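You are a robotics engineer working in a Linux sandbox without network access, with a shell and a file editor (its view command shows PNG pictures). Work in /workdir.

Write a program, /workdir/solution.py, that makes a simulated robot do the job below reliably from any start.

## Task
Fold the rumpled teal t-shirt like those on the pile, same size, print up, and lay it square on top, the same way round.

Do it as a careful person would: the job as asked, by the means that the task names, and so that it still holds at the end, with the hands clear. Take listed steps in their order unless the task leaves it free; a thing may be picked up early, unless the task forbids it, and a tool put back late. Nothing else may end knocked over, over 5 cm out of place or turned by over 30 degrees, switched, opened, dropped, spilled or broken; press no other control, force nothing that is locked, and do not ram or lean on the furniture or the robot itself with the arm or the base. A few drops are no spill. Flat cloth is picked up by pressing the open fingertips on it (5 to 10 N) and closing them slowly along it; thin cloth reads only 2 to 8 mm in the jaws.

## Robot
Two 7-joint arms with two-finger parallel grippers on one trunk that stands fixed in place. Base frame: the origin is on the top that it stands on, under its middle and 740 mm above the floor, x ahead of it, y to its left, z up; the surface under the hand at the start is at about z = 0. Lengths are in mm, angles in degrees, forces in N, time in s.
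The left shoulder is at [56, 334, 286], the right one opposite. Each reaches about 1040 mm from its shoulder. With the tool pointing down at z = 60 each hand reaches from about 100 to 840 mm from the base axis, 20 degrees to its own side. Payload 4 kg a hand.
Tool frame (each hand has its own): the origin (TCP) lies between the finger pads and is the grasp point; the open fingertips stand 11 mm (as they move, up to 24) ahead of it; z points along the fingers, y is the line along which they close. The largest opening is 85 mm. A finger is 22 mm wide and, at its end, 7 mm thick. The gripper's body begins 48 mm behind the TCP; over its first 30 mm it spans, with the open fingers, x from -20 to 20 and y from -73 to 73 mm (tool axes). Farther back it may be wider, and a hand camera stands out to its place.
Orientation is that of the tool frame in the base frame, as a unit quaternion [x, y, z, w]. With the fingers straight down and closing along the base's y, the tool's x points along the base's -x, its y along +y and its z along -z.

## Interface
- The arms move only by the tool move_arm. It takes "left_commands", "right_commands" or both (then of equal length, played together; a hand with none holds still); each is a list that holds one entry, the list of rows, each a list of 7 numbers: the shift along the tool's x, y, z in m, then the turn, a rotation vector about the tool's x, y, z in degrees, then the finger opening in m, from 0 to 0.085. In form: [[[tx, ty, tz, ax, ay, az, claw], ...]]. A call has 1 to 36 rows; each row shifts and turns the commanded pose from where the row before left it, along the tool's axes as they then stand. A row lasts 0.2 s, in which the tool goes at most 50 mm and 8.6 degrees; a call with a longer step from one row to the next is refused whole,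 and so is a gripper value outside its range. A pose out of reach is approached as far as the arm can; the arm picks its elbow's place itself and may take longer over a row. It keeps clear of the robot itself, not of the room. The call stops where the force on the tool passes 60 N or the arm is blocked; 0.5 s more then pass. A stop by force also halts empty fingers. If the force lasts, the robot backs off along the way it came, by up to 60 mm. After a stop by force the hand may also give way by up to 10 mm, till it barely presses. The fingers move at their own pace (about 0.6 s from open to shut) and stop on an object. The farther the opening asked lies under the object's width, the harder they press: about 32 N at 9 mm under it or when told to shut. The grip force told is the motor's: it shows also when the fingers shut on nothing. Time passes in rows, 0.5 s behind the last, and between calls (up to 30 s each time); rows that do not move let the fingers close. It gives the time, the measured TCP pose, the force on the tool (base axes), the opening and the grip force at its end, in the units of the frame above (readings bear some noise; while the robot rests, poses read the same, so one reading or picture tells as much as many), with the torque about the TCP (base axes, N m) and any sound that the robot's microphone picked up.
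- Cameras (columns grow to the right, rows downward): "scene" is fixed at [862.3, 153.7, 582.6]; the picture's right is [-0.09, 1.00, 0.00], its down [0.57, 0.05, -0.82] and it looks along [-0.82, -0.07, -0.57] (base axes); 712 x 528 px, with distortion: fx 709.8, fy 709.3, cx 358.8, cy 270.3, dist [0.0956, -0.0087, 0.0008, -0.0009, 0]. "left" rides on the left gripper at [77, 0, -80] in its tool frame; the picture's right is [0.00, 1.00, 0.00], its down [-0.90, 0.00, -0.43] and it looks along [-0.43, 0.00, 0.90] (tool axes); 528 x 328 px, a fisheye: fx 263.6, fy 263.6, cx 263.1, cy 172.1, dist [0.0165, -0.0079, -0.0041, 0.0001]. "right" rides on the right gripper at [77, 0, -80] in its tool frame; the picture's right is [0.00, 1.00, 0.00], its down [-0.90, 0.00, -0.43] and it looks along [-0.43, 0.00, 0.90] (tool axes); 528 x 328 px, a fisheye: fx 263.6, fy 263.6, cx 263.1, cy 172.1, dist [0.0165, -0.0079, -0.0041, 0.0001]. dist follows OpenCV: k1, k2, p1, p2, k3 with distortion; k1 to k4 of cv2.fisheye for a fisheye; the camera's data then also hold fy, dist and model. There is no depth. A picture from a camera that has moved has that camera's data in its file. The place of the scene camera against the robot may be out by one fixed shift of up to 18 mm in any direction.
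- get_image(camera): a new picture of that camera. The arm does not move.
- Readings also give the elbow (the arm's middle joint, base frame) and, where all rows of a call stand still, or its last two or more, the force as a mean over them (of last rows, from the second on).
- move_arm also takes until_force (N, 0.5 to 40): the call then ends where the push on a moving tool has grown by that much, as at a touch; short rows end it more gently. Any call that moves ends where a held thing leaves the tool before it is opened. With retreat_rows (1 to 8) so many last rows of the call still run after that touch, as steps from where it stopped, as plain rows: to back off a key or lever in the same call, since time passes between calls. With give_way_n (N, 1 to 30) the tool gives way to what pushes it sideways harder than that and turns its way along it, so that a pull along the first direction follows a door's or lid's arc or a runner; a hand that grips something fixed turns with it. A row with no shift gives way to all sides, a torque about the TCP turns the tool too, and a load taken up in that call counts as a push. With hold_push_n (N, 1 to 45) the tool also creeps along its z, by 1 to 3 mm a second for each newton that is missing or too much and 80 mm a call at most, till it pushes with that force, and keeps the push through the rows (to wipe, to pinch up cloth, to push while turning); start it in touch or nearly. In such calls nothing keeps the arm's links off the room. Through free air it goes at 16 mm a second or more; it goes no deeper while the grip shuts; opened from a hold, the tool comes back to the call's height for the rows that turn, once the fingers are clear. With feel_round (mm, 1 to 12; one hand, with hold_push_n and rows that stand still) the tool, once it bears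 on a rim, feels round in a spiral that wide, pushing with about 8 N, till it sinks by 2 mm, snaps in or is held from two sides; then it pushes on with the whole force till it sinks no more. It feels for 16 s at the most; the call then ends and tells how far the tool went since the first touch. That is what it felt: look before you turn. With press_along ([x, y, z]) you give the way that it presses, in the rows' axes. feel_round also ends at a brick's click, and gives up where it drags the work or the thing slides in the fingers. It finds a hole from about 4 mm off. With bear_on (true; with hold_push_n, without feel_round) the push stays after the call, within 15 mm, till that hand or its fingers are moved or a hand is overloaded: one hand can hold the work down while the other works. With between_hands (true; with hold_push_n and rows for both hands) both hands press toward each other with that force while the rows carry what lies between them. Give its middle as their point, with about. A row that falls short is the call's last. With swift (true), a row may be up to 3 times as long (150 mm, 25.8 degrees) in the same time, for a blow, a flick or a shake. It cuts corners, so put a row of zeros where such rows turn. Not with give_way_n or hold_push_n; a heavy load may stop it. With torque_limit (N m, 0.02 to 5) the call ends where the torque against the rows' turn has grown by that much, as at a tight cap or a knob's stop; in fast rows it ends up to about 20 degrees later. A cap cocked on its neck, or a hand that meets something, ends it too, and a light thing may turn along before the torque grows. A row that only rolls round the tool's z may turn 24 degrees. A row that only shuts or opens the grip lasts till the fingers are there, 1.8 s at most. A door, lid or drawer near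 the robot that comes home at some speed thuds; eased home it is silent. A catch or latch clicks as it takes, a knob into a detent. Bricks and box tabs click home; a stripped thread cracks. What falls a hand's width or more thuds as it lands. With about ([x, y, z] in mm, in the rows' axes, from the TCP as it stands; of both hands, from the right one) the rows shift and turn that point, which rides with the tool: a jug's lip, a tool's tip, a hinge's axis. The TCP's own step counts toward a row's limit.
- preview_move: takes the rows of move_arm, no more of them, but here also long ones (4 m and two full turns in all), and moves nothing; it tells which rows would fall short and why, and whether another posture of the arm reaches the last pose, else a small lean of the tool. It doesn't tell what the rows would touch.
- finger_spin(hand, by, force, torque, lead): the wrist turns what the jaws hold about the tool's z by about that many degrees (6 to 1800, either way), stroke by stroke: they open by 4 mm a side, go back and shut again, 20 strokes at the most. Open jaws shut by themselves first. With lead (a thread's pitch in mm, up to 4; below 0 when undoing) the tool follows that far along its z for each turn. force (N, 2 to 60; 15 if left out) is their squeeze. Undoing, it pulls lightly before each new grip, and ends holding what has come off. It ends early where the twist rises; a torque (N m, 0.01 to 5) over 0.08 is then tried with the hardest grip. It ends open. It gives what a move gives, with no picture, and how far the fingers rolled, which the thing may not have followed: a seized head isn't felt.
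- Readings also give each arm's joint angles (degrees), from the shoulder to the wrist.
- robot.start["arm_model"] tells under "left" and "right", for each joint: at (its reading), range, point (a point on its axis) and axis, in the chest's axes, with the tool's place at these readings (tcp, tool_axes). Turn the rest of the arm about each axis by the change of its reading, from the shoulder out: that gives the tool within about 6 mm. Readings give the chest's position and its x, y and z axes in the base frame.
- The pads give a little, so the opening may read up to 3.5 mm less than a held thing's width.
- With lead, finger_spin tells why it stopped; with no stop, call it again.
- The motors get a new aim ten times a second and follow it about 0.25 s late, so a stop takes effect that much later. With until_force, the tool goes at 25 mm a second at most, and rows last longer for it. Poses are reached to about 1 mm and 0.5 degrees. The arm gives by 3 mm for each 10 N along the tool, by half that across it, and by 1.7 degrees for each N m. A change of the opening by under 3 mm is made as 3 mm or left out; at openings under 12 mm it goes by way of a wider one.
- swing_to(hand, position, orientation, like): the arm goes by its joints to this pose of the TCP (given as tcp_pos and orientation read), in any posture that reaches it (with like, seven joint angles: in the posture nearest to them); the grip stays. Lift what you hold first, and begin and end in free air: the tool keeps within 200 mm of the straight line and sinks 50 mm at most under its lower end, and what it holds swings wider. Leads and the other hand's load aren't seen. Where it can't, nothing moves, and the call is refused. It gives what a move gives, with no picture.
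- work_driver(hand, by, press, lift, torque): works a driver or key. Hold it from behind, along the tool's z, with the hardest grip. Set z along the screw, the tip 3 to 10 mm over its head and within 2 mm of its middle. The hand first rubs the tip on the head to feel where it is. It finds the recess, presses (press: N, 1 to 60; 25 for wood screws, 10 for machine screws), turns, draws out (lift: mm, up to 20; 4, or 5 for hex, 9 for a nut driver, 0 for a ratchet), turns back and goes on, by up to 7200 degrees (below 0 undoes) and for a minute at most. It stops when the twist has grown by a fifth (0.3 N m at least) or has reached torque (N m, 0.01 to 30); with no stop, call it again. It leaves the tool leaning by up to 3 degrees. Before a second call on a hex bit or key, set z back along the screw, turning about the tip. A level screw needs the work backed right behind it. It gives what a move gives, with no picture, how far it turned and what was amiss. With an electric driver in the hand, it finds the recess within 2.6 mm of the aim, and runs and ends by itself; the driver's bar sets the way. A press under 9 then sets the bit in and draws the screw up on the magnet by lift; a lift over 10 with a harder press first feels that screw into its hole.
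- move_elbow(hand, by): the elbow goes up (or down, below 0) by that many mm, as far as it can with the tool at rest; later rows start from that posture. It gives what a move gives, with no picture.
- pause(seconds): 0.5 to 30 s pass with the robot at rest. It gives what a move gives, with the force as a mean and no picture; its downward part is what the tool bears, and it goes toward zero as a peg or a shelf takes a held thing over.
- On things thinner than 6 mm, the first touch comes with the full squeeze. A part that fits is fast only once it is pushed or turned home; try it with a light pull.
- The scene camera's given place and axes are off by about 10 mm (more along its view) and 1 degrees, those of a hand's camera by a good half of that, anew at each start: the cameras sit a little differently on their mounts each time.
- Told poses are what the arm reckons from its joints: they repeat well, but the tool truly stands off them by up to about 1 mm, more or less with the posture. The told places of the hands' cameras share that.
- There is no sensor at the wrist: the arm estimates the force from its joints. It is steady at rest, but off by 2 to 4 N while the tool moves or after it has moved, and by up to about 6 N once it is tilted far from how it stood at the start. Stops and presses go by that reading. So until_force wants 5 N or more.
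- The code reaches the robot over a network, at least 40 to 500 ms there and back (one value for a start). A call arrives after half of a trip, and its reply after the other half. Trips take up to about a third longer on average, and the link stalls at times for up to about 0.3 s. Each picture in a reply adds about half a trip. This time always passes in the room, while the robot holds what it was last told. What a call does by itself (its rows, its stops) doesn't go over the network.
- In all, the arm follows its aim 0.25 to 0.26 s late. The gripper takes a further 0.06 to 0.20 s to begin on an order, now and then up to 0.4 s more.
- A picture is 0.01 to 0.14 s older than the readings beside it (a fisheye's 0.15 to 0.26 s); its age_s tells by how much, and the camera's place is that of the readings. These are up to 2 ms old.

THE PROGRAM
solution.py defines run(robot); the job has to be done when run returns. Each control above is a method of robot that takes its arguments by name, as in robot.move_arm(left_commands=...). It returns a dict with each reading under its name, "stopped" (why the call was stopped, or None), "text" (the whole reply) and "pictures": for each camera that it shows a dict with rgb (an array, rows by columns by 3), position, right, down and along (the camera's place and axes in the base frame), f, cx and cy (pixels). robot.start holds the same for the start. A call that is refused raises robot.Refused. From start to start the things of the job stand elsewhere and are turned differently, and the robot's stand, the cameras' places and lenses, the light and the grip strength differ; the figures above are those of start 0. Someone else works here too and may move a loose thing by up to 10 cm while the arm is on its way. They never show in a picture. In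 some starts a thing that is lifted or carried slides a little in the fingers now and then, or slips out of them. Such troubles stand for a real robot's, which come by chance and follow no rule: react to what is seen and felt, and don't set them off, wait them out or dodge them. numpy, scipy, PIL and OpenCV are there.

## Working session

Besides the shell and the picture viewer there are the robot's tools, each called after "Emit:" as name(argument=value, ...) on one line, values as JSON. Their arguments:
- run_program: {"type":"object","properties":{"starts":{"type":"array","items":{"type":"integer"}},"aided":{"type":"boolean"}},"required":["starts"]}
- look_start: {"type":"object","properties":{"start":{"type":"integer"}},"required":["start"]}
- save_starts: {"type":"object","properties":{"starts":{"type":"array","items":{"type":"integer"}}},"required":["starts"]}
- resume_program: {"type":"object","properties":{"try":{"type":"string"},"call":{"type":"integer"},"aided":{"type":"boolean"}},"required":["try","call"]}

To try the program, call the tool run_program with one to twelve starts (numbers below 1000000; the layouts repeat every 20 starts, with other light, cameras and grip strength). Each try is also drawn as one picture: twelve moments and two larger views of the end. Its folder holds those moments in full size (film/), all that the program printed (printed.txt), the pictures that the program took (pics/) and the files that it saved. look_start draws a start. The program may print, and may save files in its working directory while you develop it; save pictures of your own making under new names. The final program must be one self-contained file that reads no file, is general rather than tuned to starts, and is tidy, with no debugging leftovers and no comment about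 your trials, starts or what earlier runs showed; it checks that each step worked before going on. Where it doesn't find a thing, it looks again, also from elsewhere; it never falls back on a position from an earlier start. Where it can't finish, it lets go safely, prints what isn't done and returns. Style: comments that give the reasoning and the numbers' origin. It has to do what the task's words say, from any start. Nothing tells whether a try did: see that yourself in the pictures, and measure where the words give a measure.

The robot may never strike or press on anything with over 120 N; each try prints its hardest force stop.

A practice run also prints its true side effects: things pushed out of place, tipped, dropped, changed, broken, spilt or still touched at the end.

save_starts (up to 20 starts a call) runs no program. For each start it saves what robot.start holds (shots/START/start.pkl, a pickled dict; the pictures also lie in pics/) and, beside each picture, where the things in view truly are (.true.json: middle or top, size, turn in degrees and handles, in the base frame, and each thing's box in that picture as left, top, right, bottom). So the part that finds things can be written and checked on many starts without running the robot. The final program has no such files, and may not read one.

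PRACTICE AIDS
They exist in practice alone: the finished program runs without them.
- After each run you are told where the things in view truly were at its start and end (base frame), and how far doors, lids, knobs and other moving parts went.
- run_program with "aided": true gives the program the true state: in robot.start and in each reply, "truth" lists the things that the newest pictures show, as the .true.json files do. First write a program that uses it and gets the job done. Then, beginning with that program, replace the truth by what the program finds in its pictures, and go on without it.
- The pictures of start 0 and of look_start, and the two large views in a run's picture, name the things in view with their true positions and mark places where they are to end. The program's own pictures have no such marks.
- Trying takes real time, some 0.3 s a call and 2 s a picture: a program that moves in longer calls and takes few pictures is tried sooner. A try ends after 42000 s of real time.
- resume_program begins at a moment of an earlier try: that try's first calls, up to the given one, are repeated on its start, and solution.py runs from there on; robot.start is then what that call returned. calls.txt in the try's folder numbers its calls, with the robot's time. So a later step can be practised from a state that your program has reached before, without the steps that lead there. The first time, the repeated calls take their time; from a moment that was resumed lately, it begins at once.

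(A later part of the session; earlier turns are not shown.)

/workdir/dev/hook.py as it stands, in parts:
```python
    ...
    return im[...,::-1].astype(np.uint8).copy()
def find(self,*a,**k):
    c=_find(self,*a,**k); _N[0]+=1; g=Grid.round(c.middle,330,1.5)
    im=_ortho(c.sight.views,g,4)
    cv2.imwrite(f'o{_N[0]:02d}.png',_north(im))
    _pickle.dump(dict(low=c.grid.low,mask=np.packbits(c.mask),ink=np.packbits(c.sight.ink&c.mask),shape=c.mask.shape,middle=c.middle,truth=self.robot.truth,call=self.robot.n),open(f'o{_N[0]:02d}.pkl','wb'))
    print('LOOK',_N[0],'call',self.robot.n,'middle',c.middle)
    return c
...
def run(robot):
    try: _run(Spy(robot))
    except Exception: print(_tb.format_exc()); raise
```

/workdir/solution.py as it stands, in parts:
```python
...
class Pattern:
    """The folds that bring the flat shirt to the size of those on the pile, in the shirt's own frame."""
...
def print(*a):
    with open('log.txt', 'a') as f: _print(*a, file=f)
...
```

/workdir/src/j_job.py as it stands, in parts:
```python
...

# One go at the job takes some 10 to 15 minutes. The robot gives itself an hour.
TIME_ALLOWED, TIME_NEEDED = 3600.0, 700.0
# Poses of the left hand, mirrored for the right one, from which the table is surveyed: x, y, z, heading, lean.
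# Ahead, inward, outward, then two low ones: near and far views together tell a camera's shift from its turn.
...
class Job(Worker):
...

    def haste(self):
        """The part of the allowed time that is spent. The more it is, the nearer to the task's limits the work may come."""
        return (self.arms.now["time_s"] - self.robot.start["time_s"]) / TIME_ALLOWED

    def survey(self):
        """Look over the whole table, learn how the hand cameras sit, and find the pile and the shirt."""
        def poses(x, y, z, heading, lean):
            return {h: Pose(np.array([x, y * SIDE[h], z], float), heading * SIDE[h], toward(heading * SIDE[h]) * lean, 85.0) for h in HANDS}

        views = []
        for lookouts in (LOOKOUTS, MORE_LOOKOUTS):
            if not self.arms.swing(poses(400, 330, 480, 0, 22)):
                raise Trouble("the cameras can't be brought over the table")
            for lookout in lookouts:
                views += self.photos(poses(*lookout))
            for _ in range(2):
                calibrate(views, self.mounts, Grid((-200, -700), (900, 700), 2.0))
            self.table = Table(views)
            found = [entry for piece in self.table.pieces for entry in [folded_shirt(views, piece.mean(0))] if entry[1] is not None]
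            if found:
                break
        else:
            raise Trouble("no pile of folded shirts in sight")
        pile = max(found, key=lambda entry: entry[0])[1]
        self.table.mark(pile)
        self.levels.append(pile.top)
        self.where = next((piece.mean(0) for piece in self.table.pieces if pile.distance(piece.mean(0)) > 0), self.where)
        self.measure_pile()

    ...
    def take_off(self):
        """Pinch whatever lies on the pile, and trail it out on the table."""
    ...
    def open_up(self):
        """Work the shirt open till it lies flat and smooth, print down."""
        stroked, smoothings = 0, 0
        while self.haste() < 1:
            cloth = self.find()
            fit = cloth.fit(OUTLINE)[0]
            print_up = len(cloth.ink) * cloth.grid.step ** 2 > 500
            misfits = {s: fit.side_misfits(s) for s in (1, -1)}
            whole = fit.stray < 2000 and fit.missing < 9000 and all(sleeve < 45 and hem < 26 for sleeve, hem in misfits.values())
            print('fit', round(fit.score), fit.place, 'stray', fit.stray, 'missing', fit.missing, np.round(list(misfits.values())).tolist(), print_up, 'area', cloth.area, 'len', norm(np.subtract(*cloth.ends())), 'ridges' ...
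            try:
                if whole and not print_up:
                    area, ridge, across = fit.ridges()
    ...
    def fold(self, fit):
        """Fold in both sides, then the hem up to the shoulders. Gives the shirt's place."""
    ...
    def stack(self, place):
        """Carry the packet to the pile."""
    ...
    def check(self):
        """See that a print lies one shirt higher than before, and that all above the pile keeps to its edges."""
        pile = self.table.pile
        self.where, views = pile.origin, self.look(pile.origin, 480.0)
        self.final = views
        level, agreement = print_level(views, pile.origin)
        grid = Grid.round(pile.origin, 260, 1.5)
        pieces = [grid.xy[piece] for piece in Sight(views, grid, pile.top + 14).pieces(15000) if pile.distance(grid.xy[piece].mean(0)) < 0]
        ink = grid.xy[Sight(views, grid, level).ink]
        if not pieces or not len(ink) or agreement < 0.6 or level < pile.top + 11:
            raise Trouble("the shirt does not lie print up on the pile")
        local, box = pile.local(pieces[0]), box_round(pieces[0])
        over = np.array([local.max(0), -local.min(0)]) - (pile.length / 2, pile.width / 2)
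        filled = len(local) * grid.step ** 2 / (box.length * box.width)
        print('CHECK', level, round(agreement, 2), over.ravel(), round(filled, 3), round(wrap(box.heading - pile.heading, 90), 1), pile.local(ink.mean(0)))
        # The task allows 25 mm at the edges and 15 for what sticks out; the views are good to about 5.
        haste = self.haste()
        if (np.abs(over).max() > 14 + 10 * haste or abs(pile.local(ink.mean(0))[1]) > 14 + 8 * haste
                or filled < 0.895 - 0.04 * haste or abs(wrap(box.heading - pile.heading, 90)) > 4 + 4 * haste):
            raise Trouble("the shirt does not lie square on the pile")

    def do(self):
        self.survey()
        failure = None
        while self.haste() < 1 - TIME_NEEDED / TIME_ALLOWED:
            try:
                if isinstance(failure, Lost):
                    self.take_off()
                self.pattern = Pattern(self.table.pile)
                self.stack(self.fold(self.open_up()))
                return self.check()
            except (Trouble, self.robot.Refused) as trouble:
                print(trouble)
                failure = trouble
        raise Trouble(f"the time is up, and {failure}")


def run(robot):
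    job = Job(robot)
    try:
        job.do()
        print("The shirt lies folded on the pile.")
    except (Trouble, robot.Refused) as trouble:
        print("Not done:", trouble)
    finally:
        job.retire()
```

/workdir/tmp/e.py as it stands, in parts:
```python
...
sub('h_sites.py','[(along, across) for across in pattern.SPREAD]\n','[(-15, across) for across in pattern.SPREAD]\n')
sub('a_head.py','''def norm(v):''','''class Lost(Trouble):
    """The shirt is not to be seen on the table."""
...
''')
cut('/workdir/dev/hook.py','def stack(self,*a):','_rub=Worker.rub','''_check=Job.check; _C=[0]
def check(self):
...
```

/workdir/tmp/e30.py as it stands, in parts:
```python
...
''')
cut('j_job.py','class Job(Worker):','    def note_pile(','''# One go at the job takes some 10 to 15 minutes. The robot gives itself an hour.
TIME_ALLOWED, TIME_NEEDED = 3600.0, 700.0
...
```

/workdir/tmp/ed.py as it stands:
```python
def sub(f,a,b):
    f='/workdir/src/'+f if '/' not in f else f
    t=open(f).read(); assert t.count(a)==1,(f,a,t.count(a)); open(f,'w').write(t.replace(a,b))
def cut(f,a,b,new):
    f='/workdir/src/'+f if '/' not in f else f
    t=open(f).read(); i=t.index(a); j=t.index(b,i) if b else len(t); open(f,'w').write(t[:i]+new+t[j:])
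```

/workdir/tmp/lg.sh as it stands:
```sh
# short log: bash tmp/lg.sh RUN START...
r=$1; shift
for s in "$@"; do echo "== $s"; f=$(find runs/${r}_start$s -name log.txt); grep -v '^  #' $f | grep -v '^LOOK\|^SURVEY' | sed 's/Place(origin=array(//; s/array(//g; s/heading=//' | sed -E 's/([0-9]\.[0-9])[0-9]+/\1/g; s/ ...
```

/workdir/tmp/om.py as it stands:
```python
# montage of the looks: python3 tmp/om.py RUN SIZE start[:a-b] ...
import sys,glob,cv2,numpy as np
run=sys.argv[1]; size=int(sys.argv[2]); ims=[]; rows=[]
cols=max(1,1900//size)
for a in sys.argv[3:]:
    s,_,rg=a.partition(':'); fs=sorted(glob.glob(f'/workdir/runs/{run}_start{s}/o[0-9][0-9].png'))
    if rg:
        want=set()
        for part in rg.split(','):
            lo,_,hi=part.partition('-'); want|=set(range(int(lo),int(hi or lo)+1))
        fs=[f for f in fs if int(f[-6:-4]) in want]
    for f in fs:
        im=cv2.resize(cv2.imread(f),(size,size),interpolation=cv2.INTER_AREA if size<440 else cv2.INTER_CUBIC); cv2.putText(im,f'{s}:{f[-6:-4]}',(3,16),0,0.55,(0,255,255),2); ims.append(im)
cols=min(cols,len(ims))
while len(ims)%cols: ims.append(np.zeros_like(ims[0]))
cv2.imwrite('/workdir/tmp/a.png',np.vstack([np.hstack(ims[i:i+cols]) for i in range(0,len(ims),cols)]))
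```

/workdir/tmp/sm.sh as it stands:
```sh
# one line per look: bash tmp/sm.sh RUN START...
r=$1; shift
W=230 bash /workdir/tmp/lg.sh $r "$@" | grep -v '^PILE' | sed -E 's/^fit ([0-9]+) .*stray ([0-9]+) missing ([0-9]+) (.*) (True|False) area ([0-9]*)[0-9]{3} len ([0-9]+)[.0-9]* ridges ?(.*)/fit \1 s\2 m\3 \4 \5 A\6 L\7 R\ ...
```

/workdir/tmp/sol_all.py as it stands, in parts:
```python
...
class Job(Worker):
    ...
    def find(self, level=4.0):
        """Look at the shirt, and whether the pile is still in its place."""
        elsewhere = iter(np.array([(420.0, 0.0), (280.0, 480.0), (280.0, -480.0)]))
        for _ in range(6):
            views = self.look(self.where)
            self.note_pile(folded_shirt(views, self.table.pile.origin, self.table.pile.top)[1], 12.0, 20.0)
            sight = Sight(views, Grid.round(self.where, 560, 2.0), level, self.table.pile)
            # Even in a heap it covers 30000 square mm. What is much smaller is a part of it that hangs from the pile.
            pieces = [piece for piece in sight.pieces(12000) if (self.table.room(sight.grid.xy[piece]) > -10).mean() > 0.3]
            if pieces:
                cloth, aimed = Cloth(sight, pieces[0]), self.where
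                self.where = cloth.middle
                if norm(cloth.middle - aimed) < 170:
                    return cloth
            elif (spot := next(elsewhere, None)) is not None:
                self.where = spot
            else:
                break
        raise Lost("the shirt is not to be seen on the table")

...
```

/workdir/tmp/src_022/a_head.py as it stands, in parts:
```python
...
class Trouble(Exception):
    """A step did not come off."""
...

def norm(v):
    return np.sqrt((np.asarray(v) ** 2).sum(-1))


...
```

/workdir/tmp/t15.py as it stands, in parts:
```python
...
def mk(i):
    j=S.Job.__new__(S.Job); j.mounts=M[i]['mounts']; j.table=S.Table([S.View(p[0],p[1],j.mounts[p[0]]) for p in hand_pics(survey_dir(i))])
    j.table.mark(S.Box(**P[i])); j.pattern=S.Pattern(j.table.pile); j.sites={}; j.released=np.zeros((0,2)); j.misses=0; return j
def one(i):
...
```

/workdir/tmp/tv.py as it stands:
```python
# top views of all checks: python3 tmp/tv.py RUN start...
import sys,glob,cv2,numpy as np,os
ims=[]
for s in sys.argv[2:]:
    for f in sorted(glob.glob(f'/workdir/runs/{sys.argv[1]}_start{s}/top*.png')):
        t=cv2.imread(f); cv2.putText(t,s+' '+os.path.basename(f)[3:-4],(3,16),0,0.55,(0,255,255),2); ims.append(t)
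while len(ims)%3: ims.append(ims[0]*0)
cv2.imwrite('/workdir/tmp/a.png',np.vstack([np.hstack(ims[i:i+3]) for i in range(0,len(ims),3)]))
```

```bash
cd /workdir/tmp; cat > e31.py <<'E'
from ed import *
sub('a_head.py','''def norm(v):''','''class Askew(Trouble):
    """The shirt lies on the pile, but not well enough."""


def norm(v):''')
sub('j_job.py','''# One go at the job takes some 10 to 15 minutes. The robot gives itself an hour.
TIME_ALLOWED, TIME_NEEDED = 3600.0, 700.0
''','''# One go at the job takes 10 to 15 minutes. For so many seconds a shirt that lies askew on the pile
# is taken off again; after so many the robot gives up.
TIME_FOR_CARE, TIME_IN_ALL = 3000.0, 5400.0
''')
cut('j_job.py','    def haste(self):','    def survey(','''    def spent(self):
        return self.arms.now["time_s"] - self.robot.start["time_s"]

    def haste(self):
        """Grows from 0 to 1 with the time spent. The more it is, the nearer to the task's limits the work may come."""
        return min(self.spent() / TIME_FOR_CARE, 1.0)

''')
sub('j_job.py','''        while self.haste() < 1:
''','''        while self.spent() < TIME_IN_ALL:
''')
sub('j_job.py','raise Trouble("the shirt does not lie square on the pile")','raise Askew("the shirt does not lie square on the pile")')
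cut('j_job.py','        failure = None\n','def run(robot)','''        failure = None
        while self.spent() < (TIME_FOR_CARE if isinstance(failure, Askew) else TIME_IN_ALL):
            try:
                if isinstance(failure, Lost):
                    self.take_off()
                self.pattern = Pattern(self.table.pile)
                self.stack(self.fold(self.open_up()))
                return self.check()
            except (Trouble, self.robot.Refused) as trouble:
                print(trouble)
                failure = trouble
        raise Trouble(f"the time is up, and {failure}")


''')
sub('/workdir/dev/hook.py','''def find(self,*a,**k):
''','''CAP=6000
class _Cap(BaseException): pass
def find(self,*a,**k):
    if _time.time()-_T0>CAP: raise _Cap()
''')
sub('/workdir/dev/hook.py','''    except Exception: print(_tb.format_exc()); raise''','''    except _Cap: print('CAPPED')
    except Exception: print(_tb.format_exc()); raise''')
E
python3 e31.py; cd ..; sed -i 's/j.pattern=S.Pattern(j.table.pile); j.sites={}/j.pattern=S.Pattern(j.table.pile); j.sites={}/' tmp/t15.py; export OMP_NUM_THREADS=1; time python3 tmp/t15.py 2 17; bash tmp/mk.sh dev/hook.py; python3 -m pyflakes solution.py 2>/dev/null | head
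```

```text
2 | 7 745 [ 332. -416.] 102 60 | 7 514 [ 316. -224.] 258 11 | spread 58 lane 31 t 61
17 | 7 126 [ 188. -112.] 0 4 | 7 36 [188.   0.] 336 2 | spread 4 lane 17 t 80
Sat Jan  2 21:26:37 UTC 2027
real	1m22.249s
user	2m18.964s
sys	0m0.373s
```

Emit:
run_program(starts=[24,27,31,32,35,37,39,40,41,42,50,53], aided=true)

```text
start 24: the program ran to its end; ended at 2150 s after 691 calls; force stops 0; side effects: none; picture: runs/024_start24/film.png
truly, at the start (base frame, mm): toddler t-shirt middle [385.0, -39.0, 26.0], its own corners (two of the hem, then the upper outer ends) [[375.0, -23.0, 1.0], [367.0, -89.0, 1.0], [363.0, -131.0, 5.0], [376.0, 60.0, 1.0]], the middle of its top edge [316.0, -131.0, 1.0], 24% lying open; folded toddler t-shirt middle [607.0, 280.0, 52.0], turned 29.0 degrees; folded toddler t-shirt middle [607.0, 292.0, 31.0], turned 30.0 degrees; folded toddler t-shirt middle [604.0, 282.0, 10.0], turned 28.0 degrees
truly, at the end (base frame, mm): toddler t-shirt middle [328.0, -158.0, 20.0], its own corners (two of the hem, then the upper outer ends) [[318.0, -80.0, 3.0], [389.0, -81.0, 6.0], [329.0, -106.0, 3.0], [349.0, -135.0, 31.0]], the middle of its top edge [349.0, -68.0, 9.0], 24% lying open; size sign middle [403.0, 615.0, 45.0], turned 45.0 degrees

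start 27: the program ran to its end; ended at 553 s after 196 calls; force stops 0; side effects: none; picture: runs/024_start27/film.png
truly, at the start (base frame, mm): toddler t-shirt middle [423.0, 83.0, 26.0], its own corners (two of the hem, then the upper outer ends) [[415.0, 100.0, 1.0], [399.0, 35.0, 1.0], [390.0, -6.0, 5.0], [427.0, 182.0, 1.0]], the middle of its top edge [344.0, 0.0, 1.0], 24% lying open; folded toddler t-shirt middle [646.0, 324.0, 52.0], turned 55.0 degrees; folded toddler t-shirt middle [634.0, 329.0, 31.0], turned 56.0 degrees; folded toddler t-shirt middle [635.0, 321.0, 10.0], turned 53.0 degrees
truly, at the end (base frame, mm): toddler t-shirt middle [664.0, 305.0, 75.0], its own corners (two of the hem, then the upper outer ends) [[587.0, 321.0, 82.0], [615.0, 374.0, 68.0], [617.0, 287.0, 86.0], [656.0, 365.0, 78.0]], the middle of its top edge [563.0, 366.0, 72.0], 27% lying open

start 31: the program ran to its end; ended at 929 s after 302 calls; force stops 0; side effects: none; picture: runs/024_start31/film.png
truly, at the start (base frame, mm): toddler t-shirt middle [370.0, 71.0, 26.0], its own corners (two of the hem, then the upper outer ends) [[357.0, 85.0, 1.0], [362.0, 19.0, 1.0], [366.0, -23.0, 5.0], [343.0, 166.0, 1.0]], the middle of its top edge [320.0, -32.0, 1.0], 24% lying open; folded toddler t-shirt middle [619.0, 351.0, 52.0], turned 37.0 degrees; folded toddler t-shirt middle [618.0, 364.0, 31.0], turned 38.0 degrees; folded toddler t-shirt middle [619.0, 357.0, 10.0], turned 35.0 degrees
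truly, at the end (base frame, mm): toddler t-shirt middle [632.0, 339.0, 74.0], its own corners (two of the hem, then the upper outer ends) [[554.0, 374.0, 69.0], [636.0, 437.0, 67.0], [559.0, 353.0, 79.0], [661.0, 401.0, 77.0]], the middle of its top edge [562.0, 446.0, 64.0], 29% lying open; size sign middle [403.0, 686.0, 45.0], turned 45.0 degrees

start 32: the program ran to its end; ended at 2226 s after 746 calls; force stops 0; side effects: none; picture: runs/024_start32/film.png
truly, at the start (base frame, mm): toddler t-shirt middle [465.0, 27.0, 26.0], its own corners (two of the hem, then the upper outer ends) [[455.0, 43.0, 1.0], [447.0, -23.0, 1.0], [442.0, -65.0, 5.0], [457.0, 126.0, 1.0]], the middle of its top edge [395.0, -64.0, 1.0], 24% lying open; folded toddler t-shirt middle [661.0, 357.0, 52.0], turned 46.0 degrees; folded toddler t-shirt middle [652.0, 366.0, 31.0], turned 47.0 degrees; folded toddler t-shirt middle [656.0, 358.0, 10.0], turned 44.0 degrees
truly, at the end (base frame, mm): toddler t-shirt middle [676.0, 348.0, 75.0], its own corners (two of the hem, then the upper outer ends) [[588.0, 359.0, 67.0], [670.0, 432.0, 75.0], [607.0, 368.0, 74.0], [669.0, 419.0, 78.0]], the middle of its top edge [582.0, 435.0, 64.0], 31% lying open

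start 35: the program ran to its end; ended at 5491 s after 2346 calls; force stops 0; side effects: kids tee on the floor; picture: runs/024_start35/film.png
truly, at the start (base frame, mm): toddler t-shirt middle [168.0, -49.0, 26.0], its own corners (two of the hem, then the upper outer ends) [[160.0, -32.0, 1.0], [144.0, -97.0, 1.0], [135.0, -138.0, 5.0], [171.0, 50.0, 1.0]], the middle of its top edge [89.0, -133.0, 1.0], 24% lying open; folded toddler t-shirt middle [273.0, 188.0, 52.0], turned 58.0 degrees; folded toddler t-shirt middle [262.0, 193.0, 31.0], turned 59.0 degrees; folded toddler t-shirt middle [263.0, 184.0, 10.0], turned 56.0 degrees
truly, at the end (base frame, mm): toddler t-shirt middle [423.0, -84.0, -725.0], its own corners (two of the hem, then the upper outer ends) [[325.0, -263.0, -730.0], [272.0, -120.0, -728.0], [570.0, 28.0, -731.0], [448.0, -190.0, -739.0]], the middle of its top edge [553.0, 23.0, -738.0], 35% lying open; size sign middle [191.0, 545.0, 45.0], turned 45.0 degrees

start 37: the program ran to its end; ended at 1591 s after 534 calls; force stops 0; side effects: none; picture: runs/024_start37/film.png
truly, at the start (base frame, mm): toddler t-shirt middle [436.0, 61.0, 26.0], its own corners (two of the hem, then the upper outer ends) [[417.0, 65.0, 1.0], [459.0, 13.0, 1.0], [486.0, -20.0, 5.0], [360.0, 124.0, 1.0]], the middle of its top edge [452.0, -53.0, 1.0], 24% lying open; folded toddler t-shirt middle [377.0, 374.0, 52.0], turned 90.0 degrees; folded toddler t-shirt middle [365.0, 376.0, 31.0], turned 91.0 degrees; folded toddler t-shirt middle [373.0, 372.0, 10.0], turned 88.0 degrees
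truly, at the end (base frame, mm): toddler t-shirt middle [399.0, 378.0, 74.0], its own corners (two of the hem, then the upper outer ends) [[320.0, 324.0, 69.0], [340.0, 418.0, 77.0], [351.0, 347.0, 77.0], [352.0, 433.0, 74.0]], the middle of its top edge [272.0, 371.0, 64.0], 30% lying open; size sign middle [0.0, 470.0, 45.0], turned 90.0 degrees

start 39: the program ran to its end; ended at 1599 s after 499 calls; force stops 0; side effects: none; picture: runs/024_start39/film.png
truly, at the start (base frame, mm): toddler t-shirt middle [367.0, 44.0, 26.0], its own corners (two of the hem, then the upper outer ends) [[364.0, 62.0, 1.0], [332.0, 3.0, 1.0], [312.0, -34.0, 5.0], [396.0, 138.0, 1.0]], the middle of its top edge [269.0, -16.0, 1.0], 23% lying open; folded toddler t-shirt middle [643.0, 330.0, 52.0], turned 66.0 degrees; folded toddler t-shirt middle [636.0, 337.0, 31.0], turned 67.0 degrees; folded toddler t-shirt middle [638.0, 329.0, 10.0], turned 64.0 degrees
truly, at the end (base frame, mm): toddler t-shirt middle [656.0, 316.0, 75.0], its own corners (two of the hem, then the upper outer ends) [[579.0, 310.0, 66.0], [620.0, 386.0, 70.0], [581.0, 290.0, 79.0], [638.0, 388.0, 78.0]], the middle of its top edge [539.0, 366.0, 64.0], 30% lying open

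start 40: the program ran to its end; ended at 646 s after 214 calls; force stops 0; side effects: none; picture: runs/024_start40/film.png
truly, at the start (base frame, mm): toddler t-shirt middle [400.0, 119.0, 26.0], its own corners (two of the hem, then the upper outer ends) [[383.0, 126.0, 1.0], [413.0, 67.0, 1.0], [432.0, 29.0, 5.0], [339.0, 196.0, 1.0]], the middle of its top edge [393.0, 4.0, 1.0], 24% lying open; folded toddler t-shirt middle [341.0, 417.0, 52.0], turned 77.0 degrees; folded toddler t-shirt middle [332.0, 427.0, 31.0], turned 78.0 degrees; folded toddler t-shirt middle [337.0, 419.0, 10.0], turned 76.0 degrees
truly, at the end (base frame, mm): toddler t-shirt middle [348.0, 420.0, 75.0], its own corners (two of the hem, then the upper outer ends) [[245.0, 361.0, 67.0], [286.0, 458.0, 67.0], [290.0, 381.0, 84.0], [293.0, 475.0, 72.0]], the middle of its top edge [233.0, 467.0, 63.0], 29% lying open; size sign middle [-50.0, 520.0, 45.0], turned 90.0 degrees

start 41: the program ran to its end; ended at 923 s after 302 calls; force stops 0; side effects: none; picture: runs/024_start41/film.png
truly, at the start (base frame, mm): toddler t-shirt middle [292.0, 15.0, 26.0], its own corners (two of the hem, then the upper outer ends) [[279.0, 29.0, 1.0], [283.0, -38.0, 1.0], [287.0, -80.0, 5.0], [267.0, 110.0, 1.0]], the middle of its top edge [240.0, -88.0, 1.0], 24% lying open; folded toddler t-shirt middle [536.0, 292.0, 52.0], turned 37.0 degrees; folded toddler t-shirt middle [535.0, 305.0, 31.0], turned 38.0 degrees; folded toddler t-shirt middle [536.0, 298.0, 10.0], turned 36.0 degrees
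truly, at the end (base frame, mm): toddler t-shirt middle [544.0, 283.0, 75.0], its own corners (two of the hem, then the upper outer ends) [[479.0, 348.0, 74.0], [539.0, 370.0, 73.0], [469.0, 280.0, 83.0], [584.0, 350.0, 77.0]], the middle of its top edge [463.0, 380.0, 63.0], 26% lying open; size sign middle [332.0, 686.0, 45.0], turned 45.0 degrees

start 42: the program ran to its end; ended at 677 s after 219 calls; force stops 0; side effects: none; picture: runs/024_start42/film.png
truly, at the start (base frame, mm): toddler t-shirt middle [371.0, -247.0, 26.0], its own corners (two of the hem, then the upper outer ends) [[352.0, -249.0, 1.0], [407.0, -287.0, 1.0], [442.0, -310.0, 5.0], [280.0, -209.0, 1.0]], the middle of its top edge [420.0, -352.0, 1.0], 24% lying open; folded toddler t-shirt middle [364.0, 133.0, 52.0], turned 62.0 degrees; folded toddler t-shirt middle [358.0, 135.0, 31.0], turned 63.0 degrees; folded toddler t-shirt middle [361.0, 128.0, 10.0], turned 60.0 degrees
truly, at the end (base frame, mm): toddler t-shirt middle [372.0, 129.0, 78.0], its own corners (two of the hem, then the upper outer ends) [[287.0, 124.0, 68.0], [321.0, 190.0, 68.0], [348.0, 113.0, 67.0], [374.0, 183.0, 94.0]], the middle of its top edge [263.0, 199.0, 64.0], 27% lying open

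start 50: the program ran to its end; ended at 1490 s after 485 calls; force stops 0; side effects: none; picture: runs/024_start50/film.png
truly, at the start (base frame, mm): toddler t-shirt middle [394.0, -32.0, 26.0], its own corners (two of the hem, then the upper outer ends) [[385.0, -15.0, 1.0], [371.0, -80.0, 1.0], [363.0, -122.0, 5.0], [394.0, 67.0, 1.0]], the middle of its top edge [317.0, -117.0, 1.0], 24% lying open; folded toddler t-shirt middle [631.0, 258.0, 52.0], turned 71.0 degrees; folded toddler t-shirt middle [625.0, 266.0, 31.0], turned 72.0 degrees; folded toddler t-shirt middle [629.0, 259.0, 10.0], turned 70.0 degrees
truly, at the end (base frame, mm): toddler t-shirt middle [646.0, 243.0, 74.0], its own corners (two of the hem, then the upper outer ends) [[547.0, 199.0, 66.0], [591.0, 303.0, 70.0], [588.0, 201.0, 82.0], [604.0, 298.0, 76.0]], the middle of its top edge [529.0, 284.0, 64.0], 30% lying open; size sign middle [403.0, 615.0, 45.0], turned 45.0 degrees

start 53: the program ran to its end; ended at 900 s after 265 calls; force stops 0; side effects: none; picture: runs/024_start53/film.png
truly, at the start (base frame, mm): toddler t-shirt middle [401.0, -206.0, 26.0], its own corners (two of the hem, then the upper outer ends) [[384.0, -197.0, 1.0], [410.0, -259.0, 1.0], [427.0, -298.0, 5.0], [346.0, -124.0, 1.0]], the middle of its top edge [385.0, -320.0, 1.0], 24% lying open; folded toddler t-shirt middle [334.0, 139.0, 52.0], turned 105.0 degrees; folded toddler t-shirt middle [323.0, 136.0, 31.0], turned 106.0 degrees; folded toddler t-shirt middle [330.0, 131.0, 10.0], turned 103.0 degrees
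truly, at the end (base frame, mm): toddler t-shirt middle [353.0, 145.0, 74.0], its own corners (two of the hem, then the upper outer ends) [[301.0, 61.0, 67.0], [268.0, 157.0, 66.0], [328.0, 82.0, 73.0], [290.0, 181.0, 83.0]], the middle of its top edge [226.0, 112.0, 64.0], 30% lying open
```

```bash
cd /workdir; cp -r src tmp/src_024; sed -i 's/s\/packet Box.\*length=(\[0-9\]+)\[.0-9\]\*, width=(\[0-9\]+).\*\/packet \\1x\\2\//s\/packet Box.*length=([0-9]+)[.0-9]*, width=([0-9]+).*skew (.*) hem.*\/packet \\1x\\2 skew \\3\//' tmp/sm.sh; bash tmp/sm.sh 024 24 27 31 32 37 39 40 41 42 50 53 | sed -E 's/ T \[\[[^ ]* [0-9]+//g; s/the shirt does not lie square on the pile/ASKEW/g; s/the shirt is not to be seen on the table//g; s/@[0-9]+//g'; python3 tmp/tv.py 024 24 27 31 32 37 39 40 41 42 50 53
```

```text
== 24 f264 >draw_out f376 >spread f773 >draw_out f553 >spread f648 >lay_flat fit 1083 s152 m2240 R4964 >lay_flat f781 >lay_flat fit 799 s832 m8724 R >lay_flat fit 1202 s280 m432 R8636 >stroke fit 1367 s0 m0 R212 >fold fold[1] 1141 s 0 m0 >fold fold[1,-1] 1037 s 0 m0 >fold packet 228x180 skew -2.4 -2.9 >stack CHECK 82 0.9 [ 3.4 5.6 9.1 26.8] 0.8 0.9 [-31.9 4.9] ASKEW  >take_off f328 >draw_out f272 >spread f430 >draw_out f280 >spread f399 >draw_out f360 >spread f458 >draw_out f413 >spread f734 >draw_out f304 >spread f566 >lay_flat fit 1058 s60 m12644 UP R3760 >lay_flat fit 1346 s644 m0 R2412 >fold fold[1] 1249 s 0 m0 >fold fold[1,-1] 1069 s 0 m0 >fold packet 215x183 skew -1.1 -3.6 >stack CHECK 86 0.9 [ 3.1 0.8 1.4 39.6] 0.8 -2.1 [-26.6 -4.4] ASKEW  >take_off CAPPED
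== 27 f263 >draw_out f329 >draw_out f589 >spread f833 >lay_flat fit 1143 s256 m2340 R1016 >fold fold[1] 1014 s 304 m1740 >fold fold[1,-1] 925 s 16 m1084 >fold packet 220x184 skew 5 1.6 >stack CHECK 90 0.9 [ 2.9 4.5 15.7 -1.2] 0.8 1.9 [-38.5 6.6] The shirt lies folded on the pile.
== 31 f256 >draw_out f290 >spread a pinch came up short f320 >draw_out f271 >spread f423 >lay_flat f849 >lay_flat fit 1051 s168 m4196 R16252 >lay_flat fit 1223 s76 m260 R5368 >lay_flat f996 >lay_flat fit 1239 s756 m636 R8516 >stroke fit 1360 s4 m0 R2216 >fold fold[1] 1236 s 0 m0 >fold fold[1,-1] 1015 s 0 m60 >fold packet 225x181 skew 0.9 1.7 >stack CHECK 88 0.9 [ 2.6 0.4 9.4 11.9] 0.9 -3.2 [-23.3 -4. ] The shirt lies folded on the pile.
== 32 f264 >draw_out f314 >spread f697 >lay_flat fit 1206 s32 m424 R5520 >stroke fit 1185 s452 m4 R60 >fold fold[1] 1110 s 28 m12 >fold fold[1,-1] 1000 s 24 m0 ref >fold packet 230x182 skew 1.1 0 >stack CHECK 88 0.9 [ 4.2 10.8 13.8 -2.3] 0.8 5.9 [-35.3 5.7] ASKEW  >take_off f312 >draw_out a pinch came up short f315 >draw_out a pinch came up short f311 >draw_out f298 >spread f364 >draw_out f404 >spread f767 >lay_flat fit 1088 s328 m756 R11600 >stroke fit 1153 s404 m88 R7640 >stroke fit 1175 s1624 m0 R4976 >stroke fit 1265 s112 m0 R1632 >fold fold[1] 1111 s 68 m0 >fold fold[1,-1] 1050 s 0 m0 >fold packet 235x191 skew -2.5 0.5 >stack CHECK 86 0.9 [17.8 9.8 20. -2. ] 0.8 2 [-26. 13.3] ASKEW  >take_off f289 >draw_out f307 >spread f829 >lay_flat fit 1031 s312 m1908 R11836 >lay_flat fit 1281 s496 m16 R716 >fold fold[1] 1138 s 260 m0 >fold fold[1,-1] 1058 s 0 m0 >fold packet 233x187 skew -2.8 -5.3 >stack CHECK 88 0.9 [10.5 2.1 11.9 11.3] 0.9 -1.2 [-20. 1.1] The shirt lies folded on the pile.
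== 37 f267 >draw_out f304 >spread f530 >lay_flat fit 1216 s220 m0 UP R3696 >lay_flat fit 1023 s60 m11172 R1436 >lay_flat fit 1308 s16 m0 R2992 >stroke fit 1290 s32 m196 R4096 >stroke fit 1383 s0 m0 R1044 >fold fold[1] 1206 s 60 m0 >fold fold[1,-1] 1071 s 8 m0 >fold packet 227x186 skew 5.6 2.3 >stack CHECK 88 0.9 [ 3.5 -1.7 17.5 10.8] 0.9 -4.1 [-33.9 0.7] ASKEW  >take_off f346 >draw_out f187 >spread f540 >draw_out f472 >spread f868 >lay_flat fit 1311 s196 m0 R4112 >stroke fit 1250 s168 m112 R5684 >stroke fit 1119 s1008 m204 R1292 >fold fold[1] 1100 s 836 m0 >fold fold[1,-1] 1058 s 44 m0 >slide fold[1,-1] 1041 s 200 m0 >fold packet 227x188 skew 5.6 0.3 >stack CHECK 82 0.9 [ 6.5 1.2 16. 12.3] 0.9 -1.7 [-31.4 1.1] The shirt lies folded on the pile.
== 39 f260 >draw_out f322 >spread f458 >draw_out f339 >spread f611 >draw_out f437 >spread f637 >lay_flat fit 1342 s4 m84 UP R6724 >lay_flat fit 1161 s40 m2712 R6288 >stroke fit 1146 s0 m2556 R1956 >lay_flat fit 1206 s136 m1824 R3172 >fold fold[1] 1047 s 104 m1392 >fold fold[1,-1] 889 s 24 m1056 >fold packet 230x175 skew -1 -1.3 >stack CHECK 88 0.9 [13.9 5.8 9. -1.7] 0.8 6 [-15.4 2.6] ASKEW  >take_off f335 >draw_out f138 >spread the cloth slipped on the way f594 >lay_flat fit 1274 s380 m64 R224 >fold fold[1] 1222 s 0 m0 >fold fold[1,-1] 1012 s 0 m20 >fold packet 229x182 skew -1 0.9 >stack CHECK 86 0.9 [10.3 7.1 12.9 0.2] 0.9 2.3 [-19.6 9.9] The shirt lies folded on the pile.
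== 40 f257 >draw_out f308 >spread f398 >lay_flat fit 952 s0 m8100 UP R19424 >lay_flat f965 >lay_flat fit 1324 s152 m0 R668 >fold fold[1] 1218 s 0 m0 >fold fold[1,-1] 1074 s 0 m0 >fold packet 224x179 skew -0.6 -2.4 >stack CHECK 86 0.9 [11.1 0.5 4.8 13.1] 0.8 -4 [-24. -14.] The shirt lies folded on the pile.
== 41 f263 >draw_out f387 >spread f635 >draw_out f535 >spread f832 >lay_flat fit 861 s0 m7980 R >lay_flat fit 1362 s0 m0 R10044 >stroke fit 1316 s0 m64 R3872 >stroke fit 1172 s408 m224 R932 >fold fold[1] 1165 s 368 m0 >fold fold[1,-1] 884 s 276 m0 >slide fold[1,-1] 923 s 0 m0 >fold packet 226x168 skew -0.2 -1.1 >stack a pinch came up short packet 223x170 skew 0.1 0.6 >stack CHECK 86 0.9 [13.1 -4.3 3.4 -1.9] 0.9 -1.3 [-23. 7.5] The shirt lies folded on the pile.
== 42 f269 >draw_out f358 >spread f634 ref >lay_flat fit 1020 s0 m3288 R5500 >stroke fit 1055 s36 m2300 R2316 >fold fold[-1] 966 s 0 m1480 >fold fold[-1,1] 858 s 0 m264 ref >fold packet 206x174 skew 0.3 2.6 ref >stack CHECK 92 0.9 [ 9.9 -3.6 -1. 1.2] 0.9 -0.5 [-15.9 -11.2] The shirt lies folded on the pile.
== 50 f264 >draw_out f335 >spread a pinch came up short f335 >spread f358 >draw_out f336 >draw_out f415 >spread f778 >lay_flat f950 >lay_flat fit 1003 s24 m9056 R8304 >lay_flat fit 996 s24 m9716 R10988 >lay_flat fit 964 s16 m9748 R13008 >lay_flat f806 >lay_flat f637 >draw_out f329 >spread f517 >draw_out f446 >spread f827 >lay_flat f867 >lay_flat f933 >lay_flat fit 1190 s336 m0 R84 >fold fold[1] 1090 s 148 m0 >fold fold[1,-1] 990 s 16 m16 >slide fold[1,-1] 978 s 12 m104 >fold packet 228x181 skew -0.9 -2.3 >stack CHECK 88 0.9 [10.5 12.4 12.4 0.3] 0.8 4.8 [-29.4 -1. ] The shirt lies folded on the pile.
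== 53 f258 >draw_out f342 >spread f544 >draw_out f452 >spread f845 >lay_flat fit 1391 s0 m0 R3824 >stroke fit 1338 s0 m96 R1644 >fold fold[-1] 1251 s 0 m0 >slide fold[-1] 1250 s 84 m0 >fold fold[-1,1] 1111 s 0 m0 >slide fold[-1,1] 1036 s 0 m0 >fold packet 228x179 skew 4.4 3.2 >stack CHECK 86 0.9 [11.6 5.1 12.4 2.6] 0.9 -1.1 [-25.3 -3.7] The shirt lies folded on the pile. 
```

View /workdir/tmp/a.png

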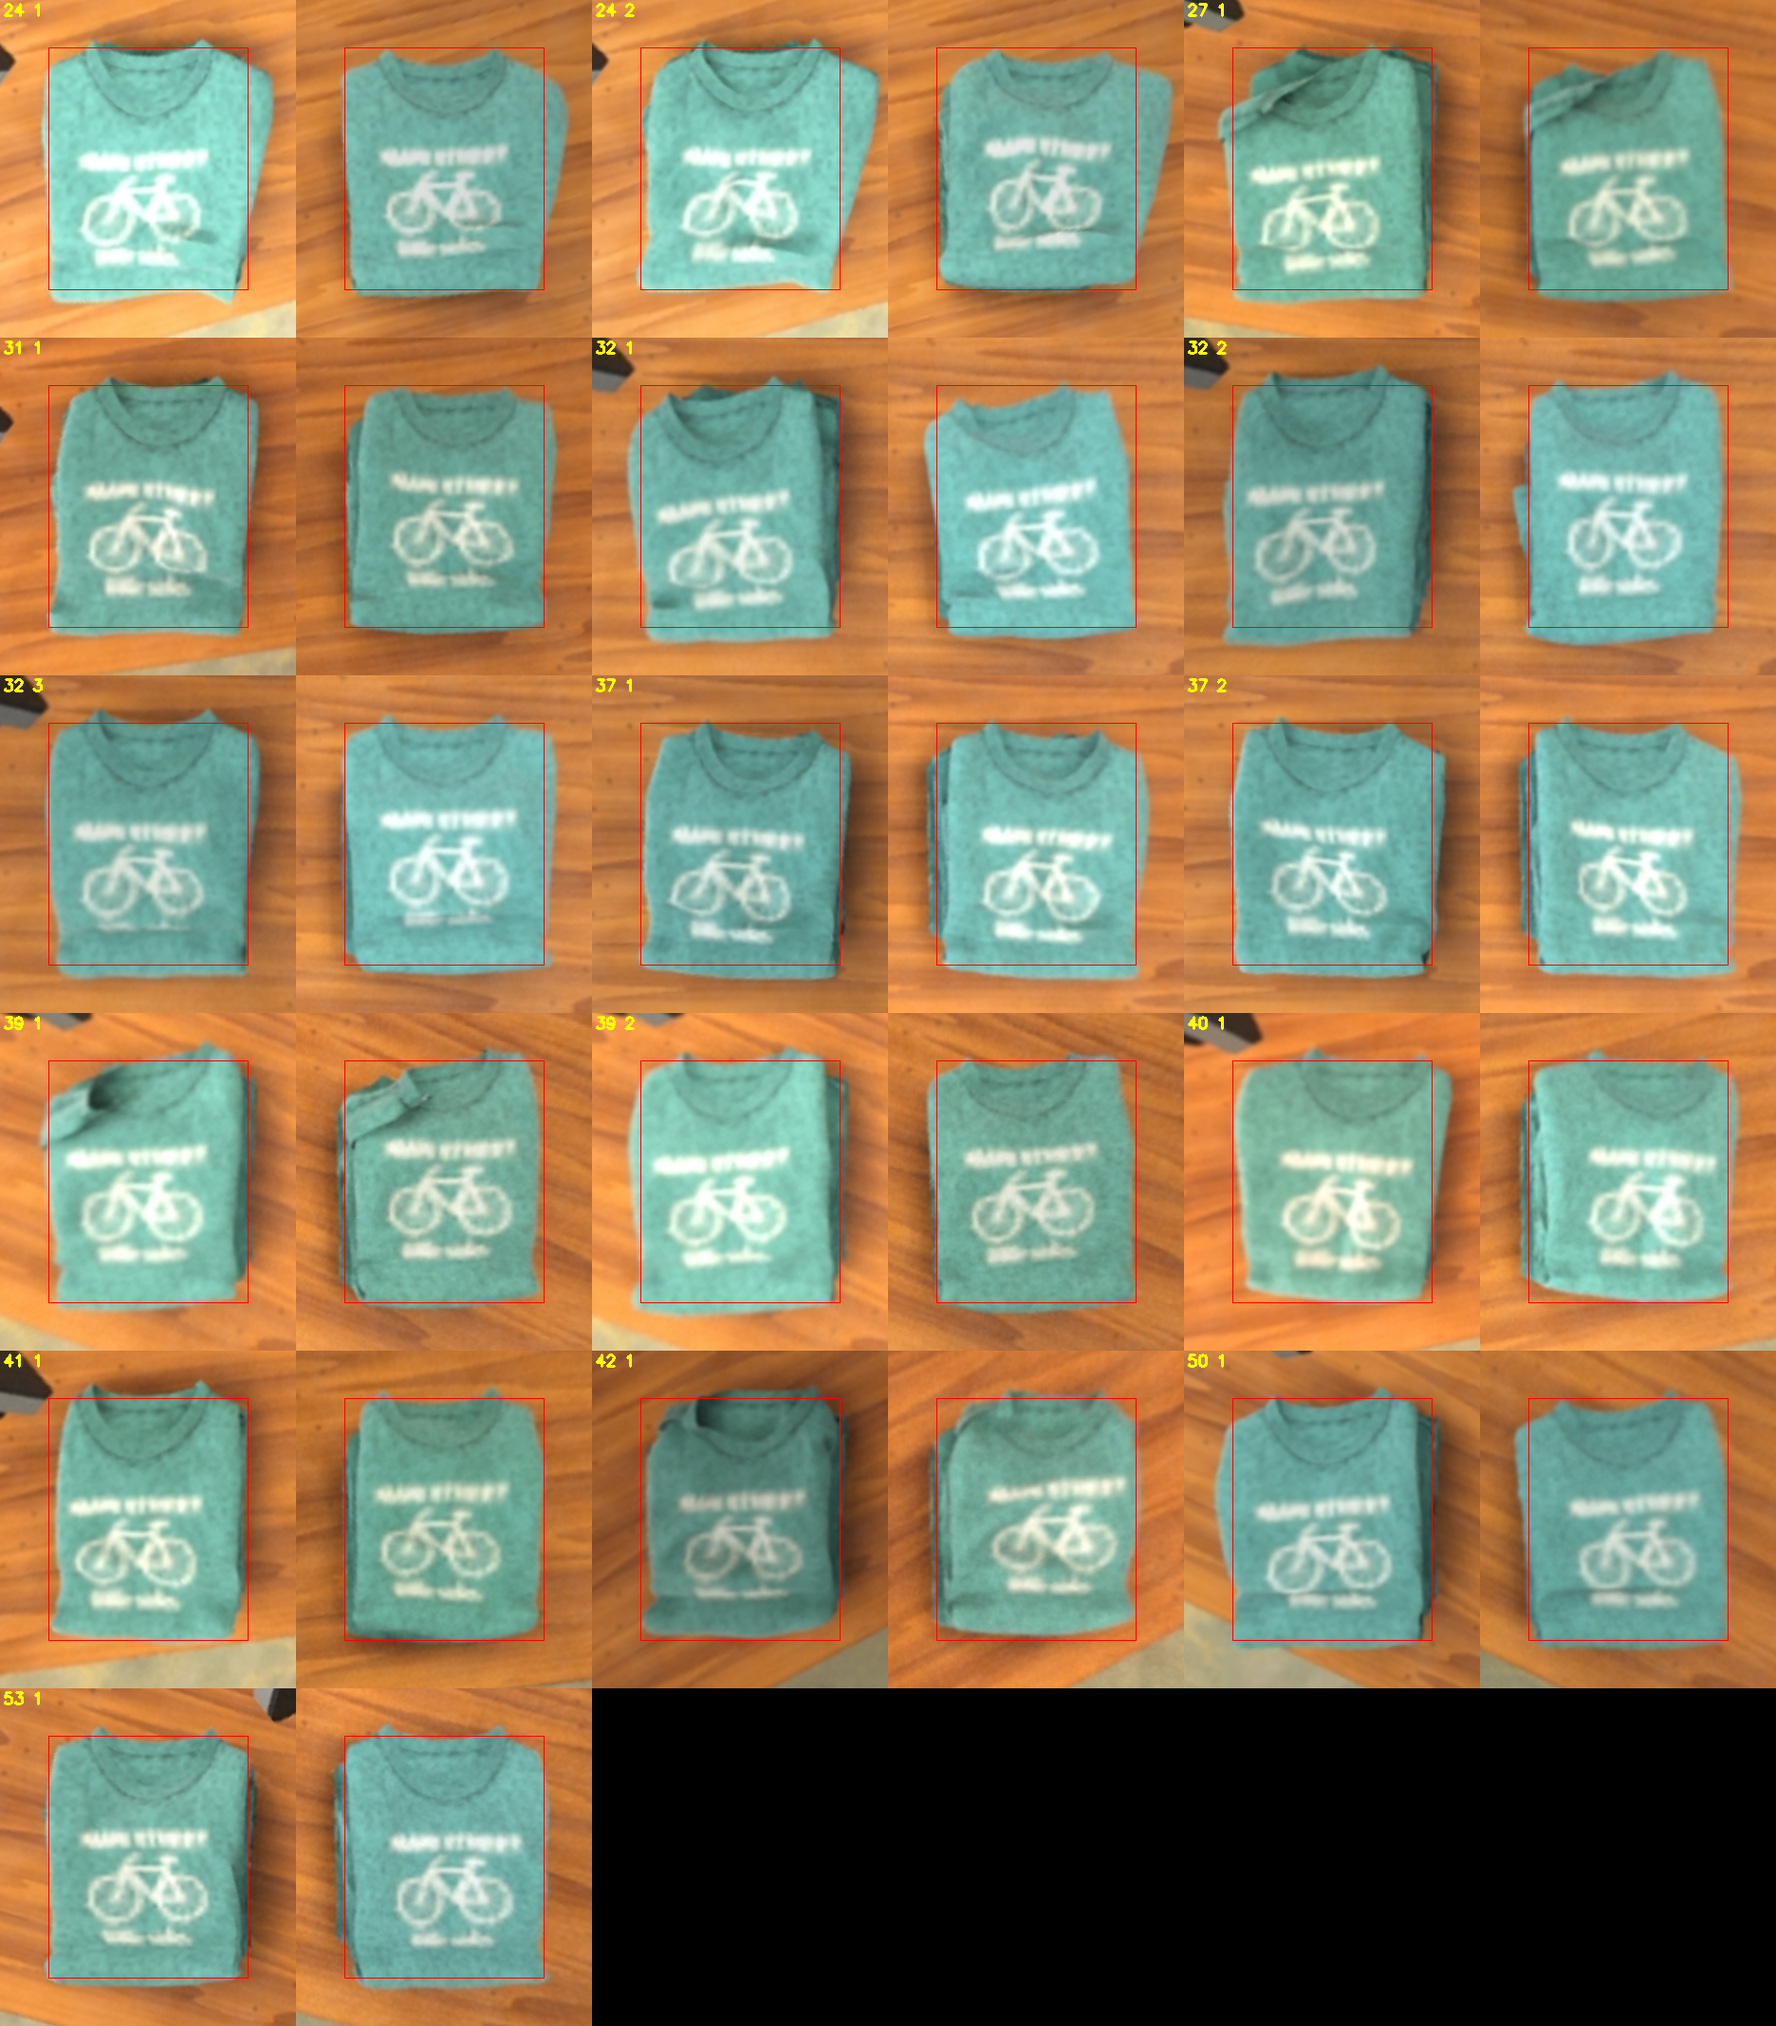

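```bash
cd /workdir; bash tmp/sm.sh 024 35 | cut -c1-1500; grep "^HANDLE\|^SURVEY" runs/024_start35/log.txt | head -22 | cut -c1-150; grep "^HANDLE stack\|^SURVEY" runs/024_start24/log.txt | cut -c1-170; python3 tmp/om.py 024 315 27:5,6,8 39:9-12 42:5-8 50:9-12 24:13-14,33
```

```text
== 35 f270 >draw_out@40 f334 >spread@58 f856 >draw_out@76 the shirt is not to be seen on the table >take_off@124 a pinch came up short the shirt is not to be seen on the table >take_off@170 a pinch came up short the shirt is not to be seen on the table >take_off@216 a pinch came up short the shirt is not to be seen on the table >take_off@262 a pinch came up short the shirt is not to be seen on the table >take_off@308 a pinch came up short the shirt is not to be seen on the table >take_off@354 a pinch came up short the shirt is not to be seen on the table >take_off@400 a pinch came up short the shirt is not to be seen on the table >take_off@446 a pinch came up short the shirt is not to be seen on the table >take_off@492 a pinch came up short the shirt is not to be seen on the table >take_off@538 a pinch came up short the shirt is not to be seen on the table the shirt can't be taken off the pile the shirt is not to be seen on the table the shirt can't be taken off the pile the shirt is not to be seen on the table the shirt can't be taken off the pile the shirt is not to be seen on the table the shirt can't be taken off the pile the shirt is not to be seen on the table the shirt can't be taken off the pile the shirt is not to be seen on the table the shirt can't be taken off the pile the shirt is not to be seen on the table the shirt can't be taken off the pile the shirt is not to be seen on the table the shirt can't be taken off the pile the shirt is not to be seen on the table
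SURVEY Box(origin=array([272.6, 184.7]), heading=148.27639770507812, length=223.53627014160156, width=185.7930450439453, top=56.0) [162.4 -57.9] {'lef
HANDLE draw_out call 40 0.4 0.0 {'left': ([110.0, -150.0], [620.0, 224.0, 10.0])}
HANDLE spread call 58 2.7 0.1 {'left': ([621.0, 227.0], [306.0, 456.0, 10.0]), 'right': ([297.0, -47.0], [518.0, 88.0, 10.0])}
HANDLE draw_out call 76 0.5 0.0 {'left': ([675.0, 323.0], [284.0, -144.0, 10.0])}
HANDLE take_off call 124 0.1 0.0 {'left': ([307.0, 164.0], [620.0, 224.0, 10.0])}
HANDLE take_off call 170 0.1 0.0 {'left': ([249.0, 146.0], [620.0, 224.0, 10.0])}
HANDLE take_off call 216 0.1 0.0 {'left': ([296.0, 223.0], [620.0, 224.0, 10.0])}
HANDLE take_off call 262 0.5 0.1 {'left': ([230.0, 211.0], [620.0, 224.0, 10.0])}
HANDLE take_off call 308 0.1 0.0 {'left': ([307.0, 164.0], [620.0, 224.0, 10.0])}
HANDLE take_off call 354 0.1 0.0 {'left': ([249.0, 146.0], [620.0, 224.0, 10.0])}
HANDLE take_off call 400 0.7 0.1 {'right': ([296.0, 223.0], [620.0, 224.0, 10.0])}
HANDLE take_off call 446 0.7 0.1 {'right': ([230.0, 211.0], [620.0, 224.0, 10.0])}
HANDLE take_off call 492 0.7 0.1 {'right': ([307.0, 164.0], [620.0, 224.0, 10.0])}
HANDLE take_off call 538 0.7 0.1 {'right': ([249.0, 146.0], [620.0, 224.0, 10.0])}
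SURVEY Box(origin=array([605.1, 276.1]), heading=119.31000900268555, length=224.99476623535156, width=182.84120178222656, top=56.0) [384.5 -48. ] {'left': array([ 2.1,  3
HANDLE stack call 266 4.3 0.3 {'right': ([350.0, -51.0], [706.0, 234.0, 76.0]), 'left': ([287.0, 67.0], [589.0, 168.0, 76.0])}
HANDLE stack call 624 4.2 0.2 {'right': ([330.0, 1.0], [703.0, 240.0, 76.0]), 'left': ([234.0, 94.0], [586.0, 174.0, 76.0])}
```

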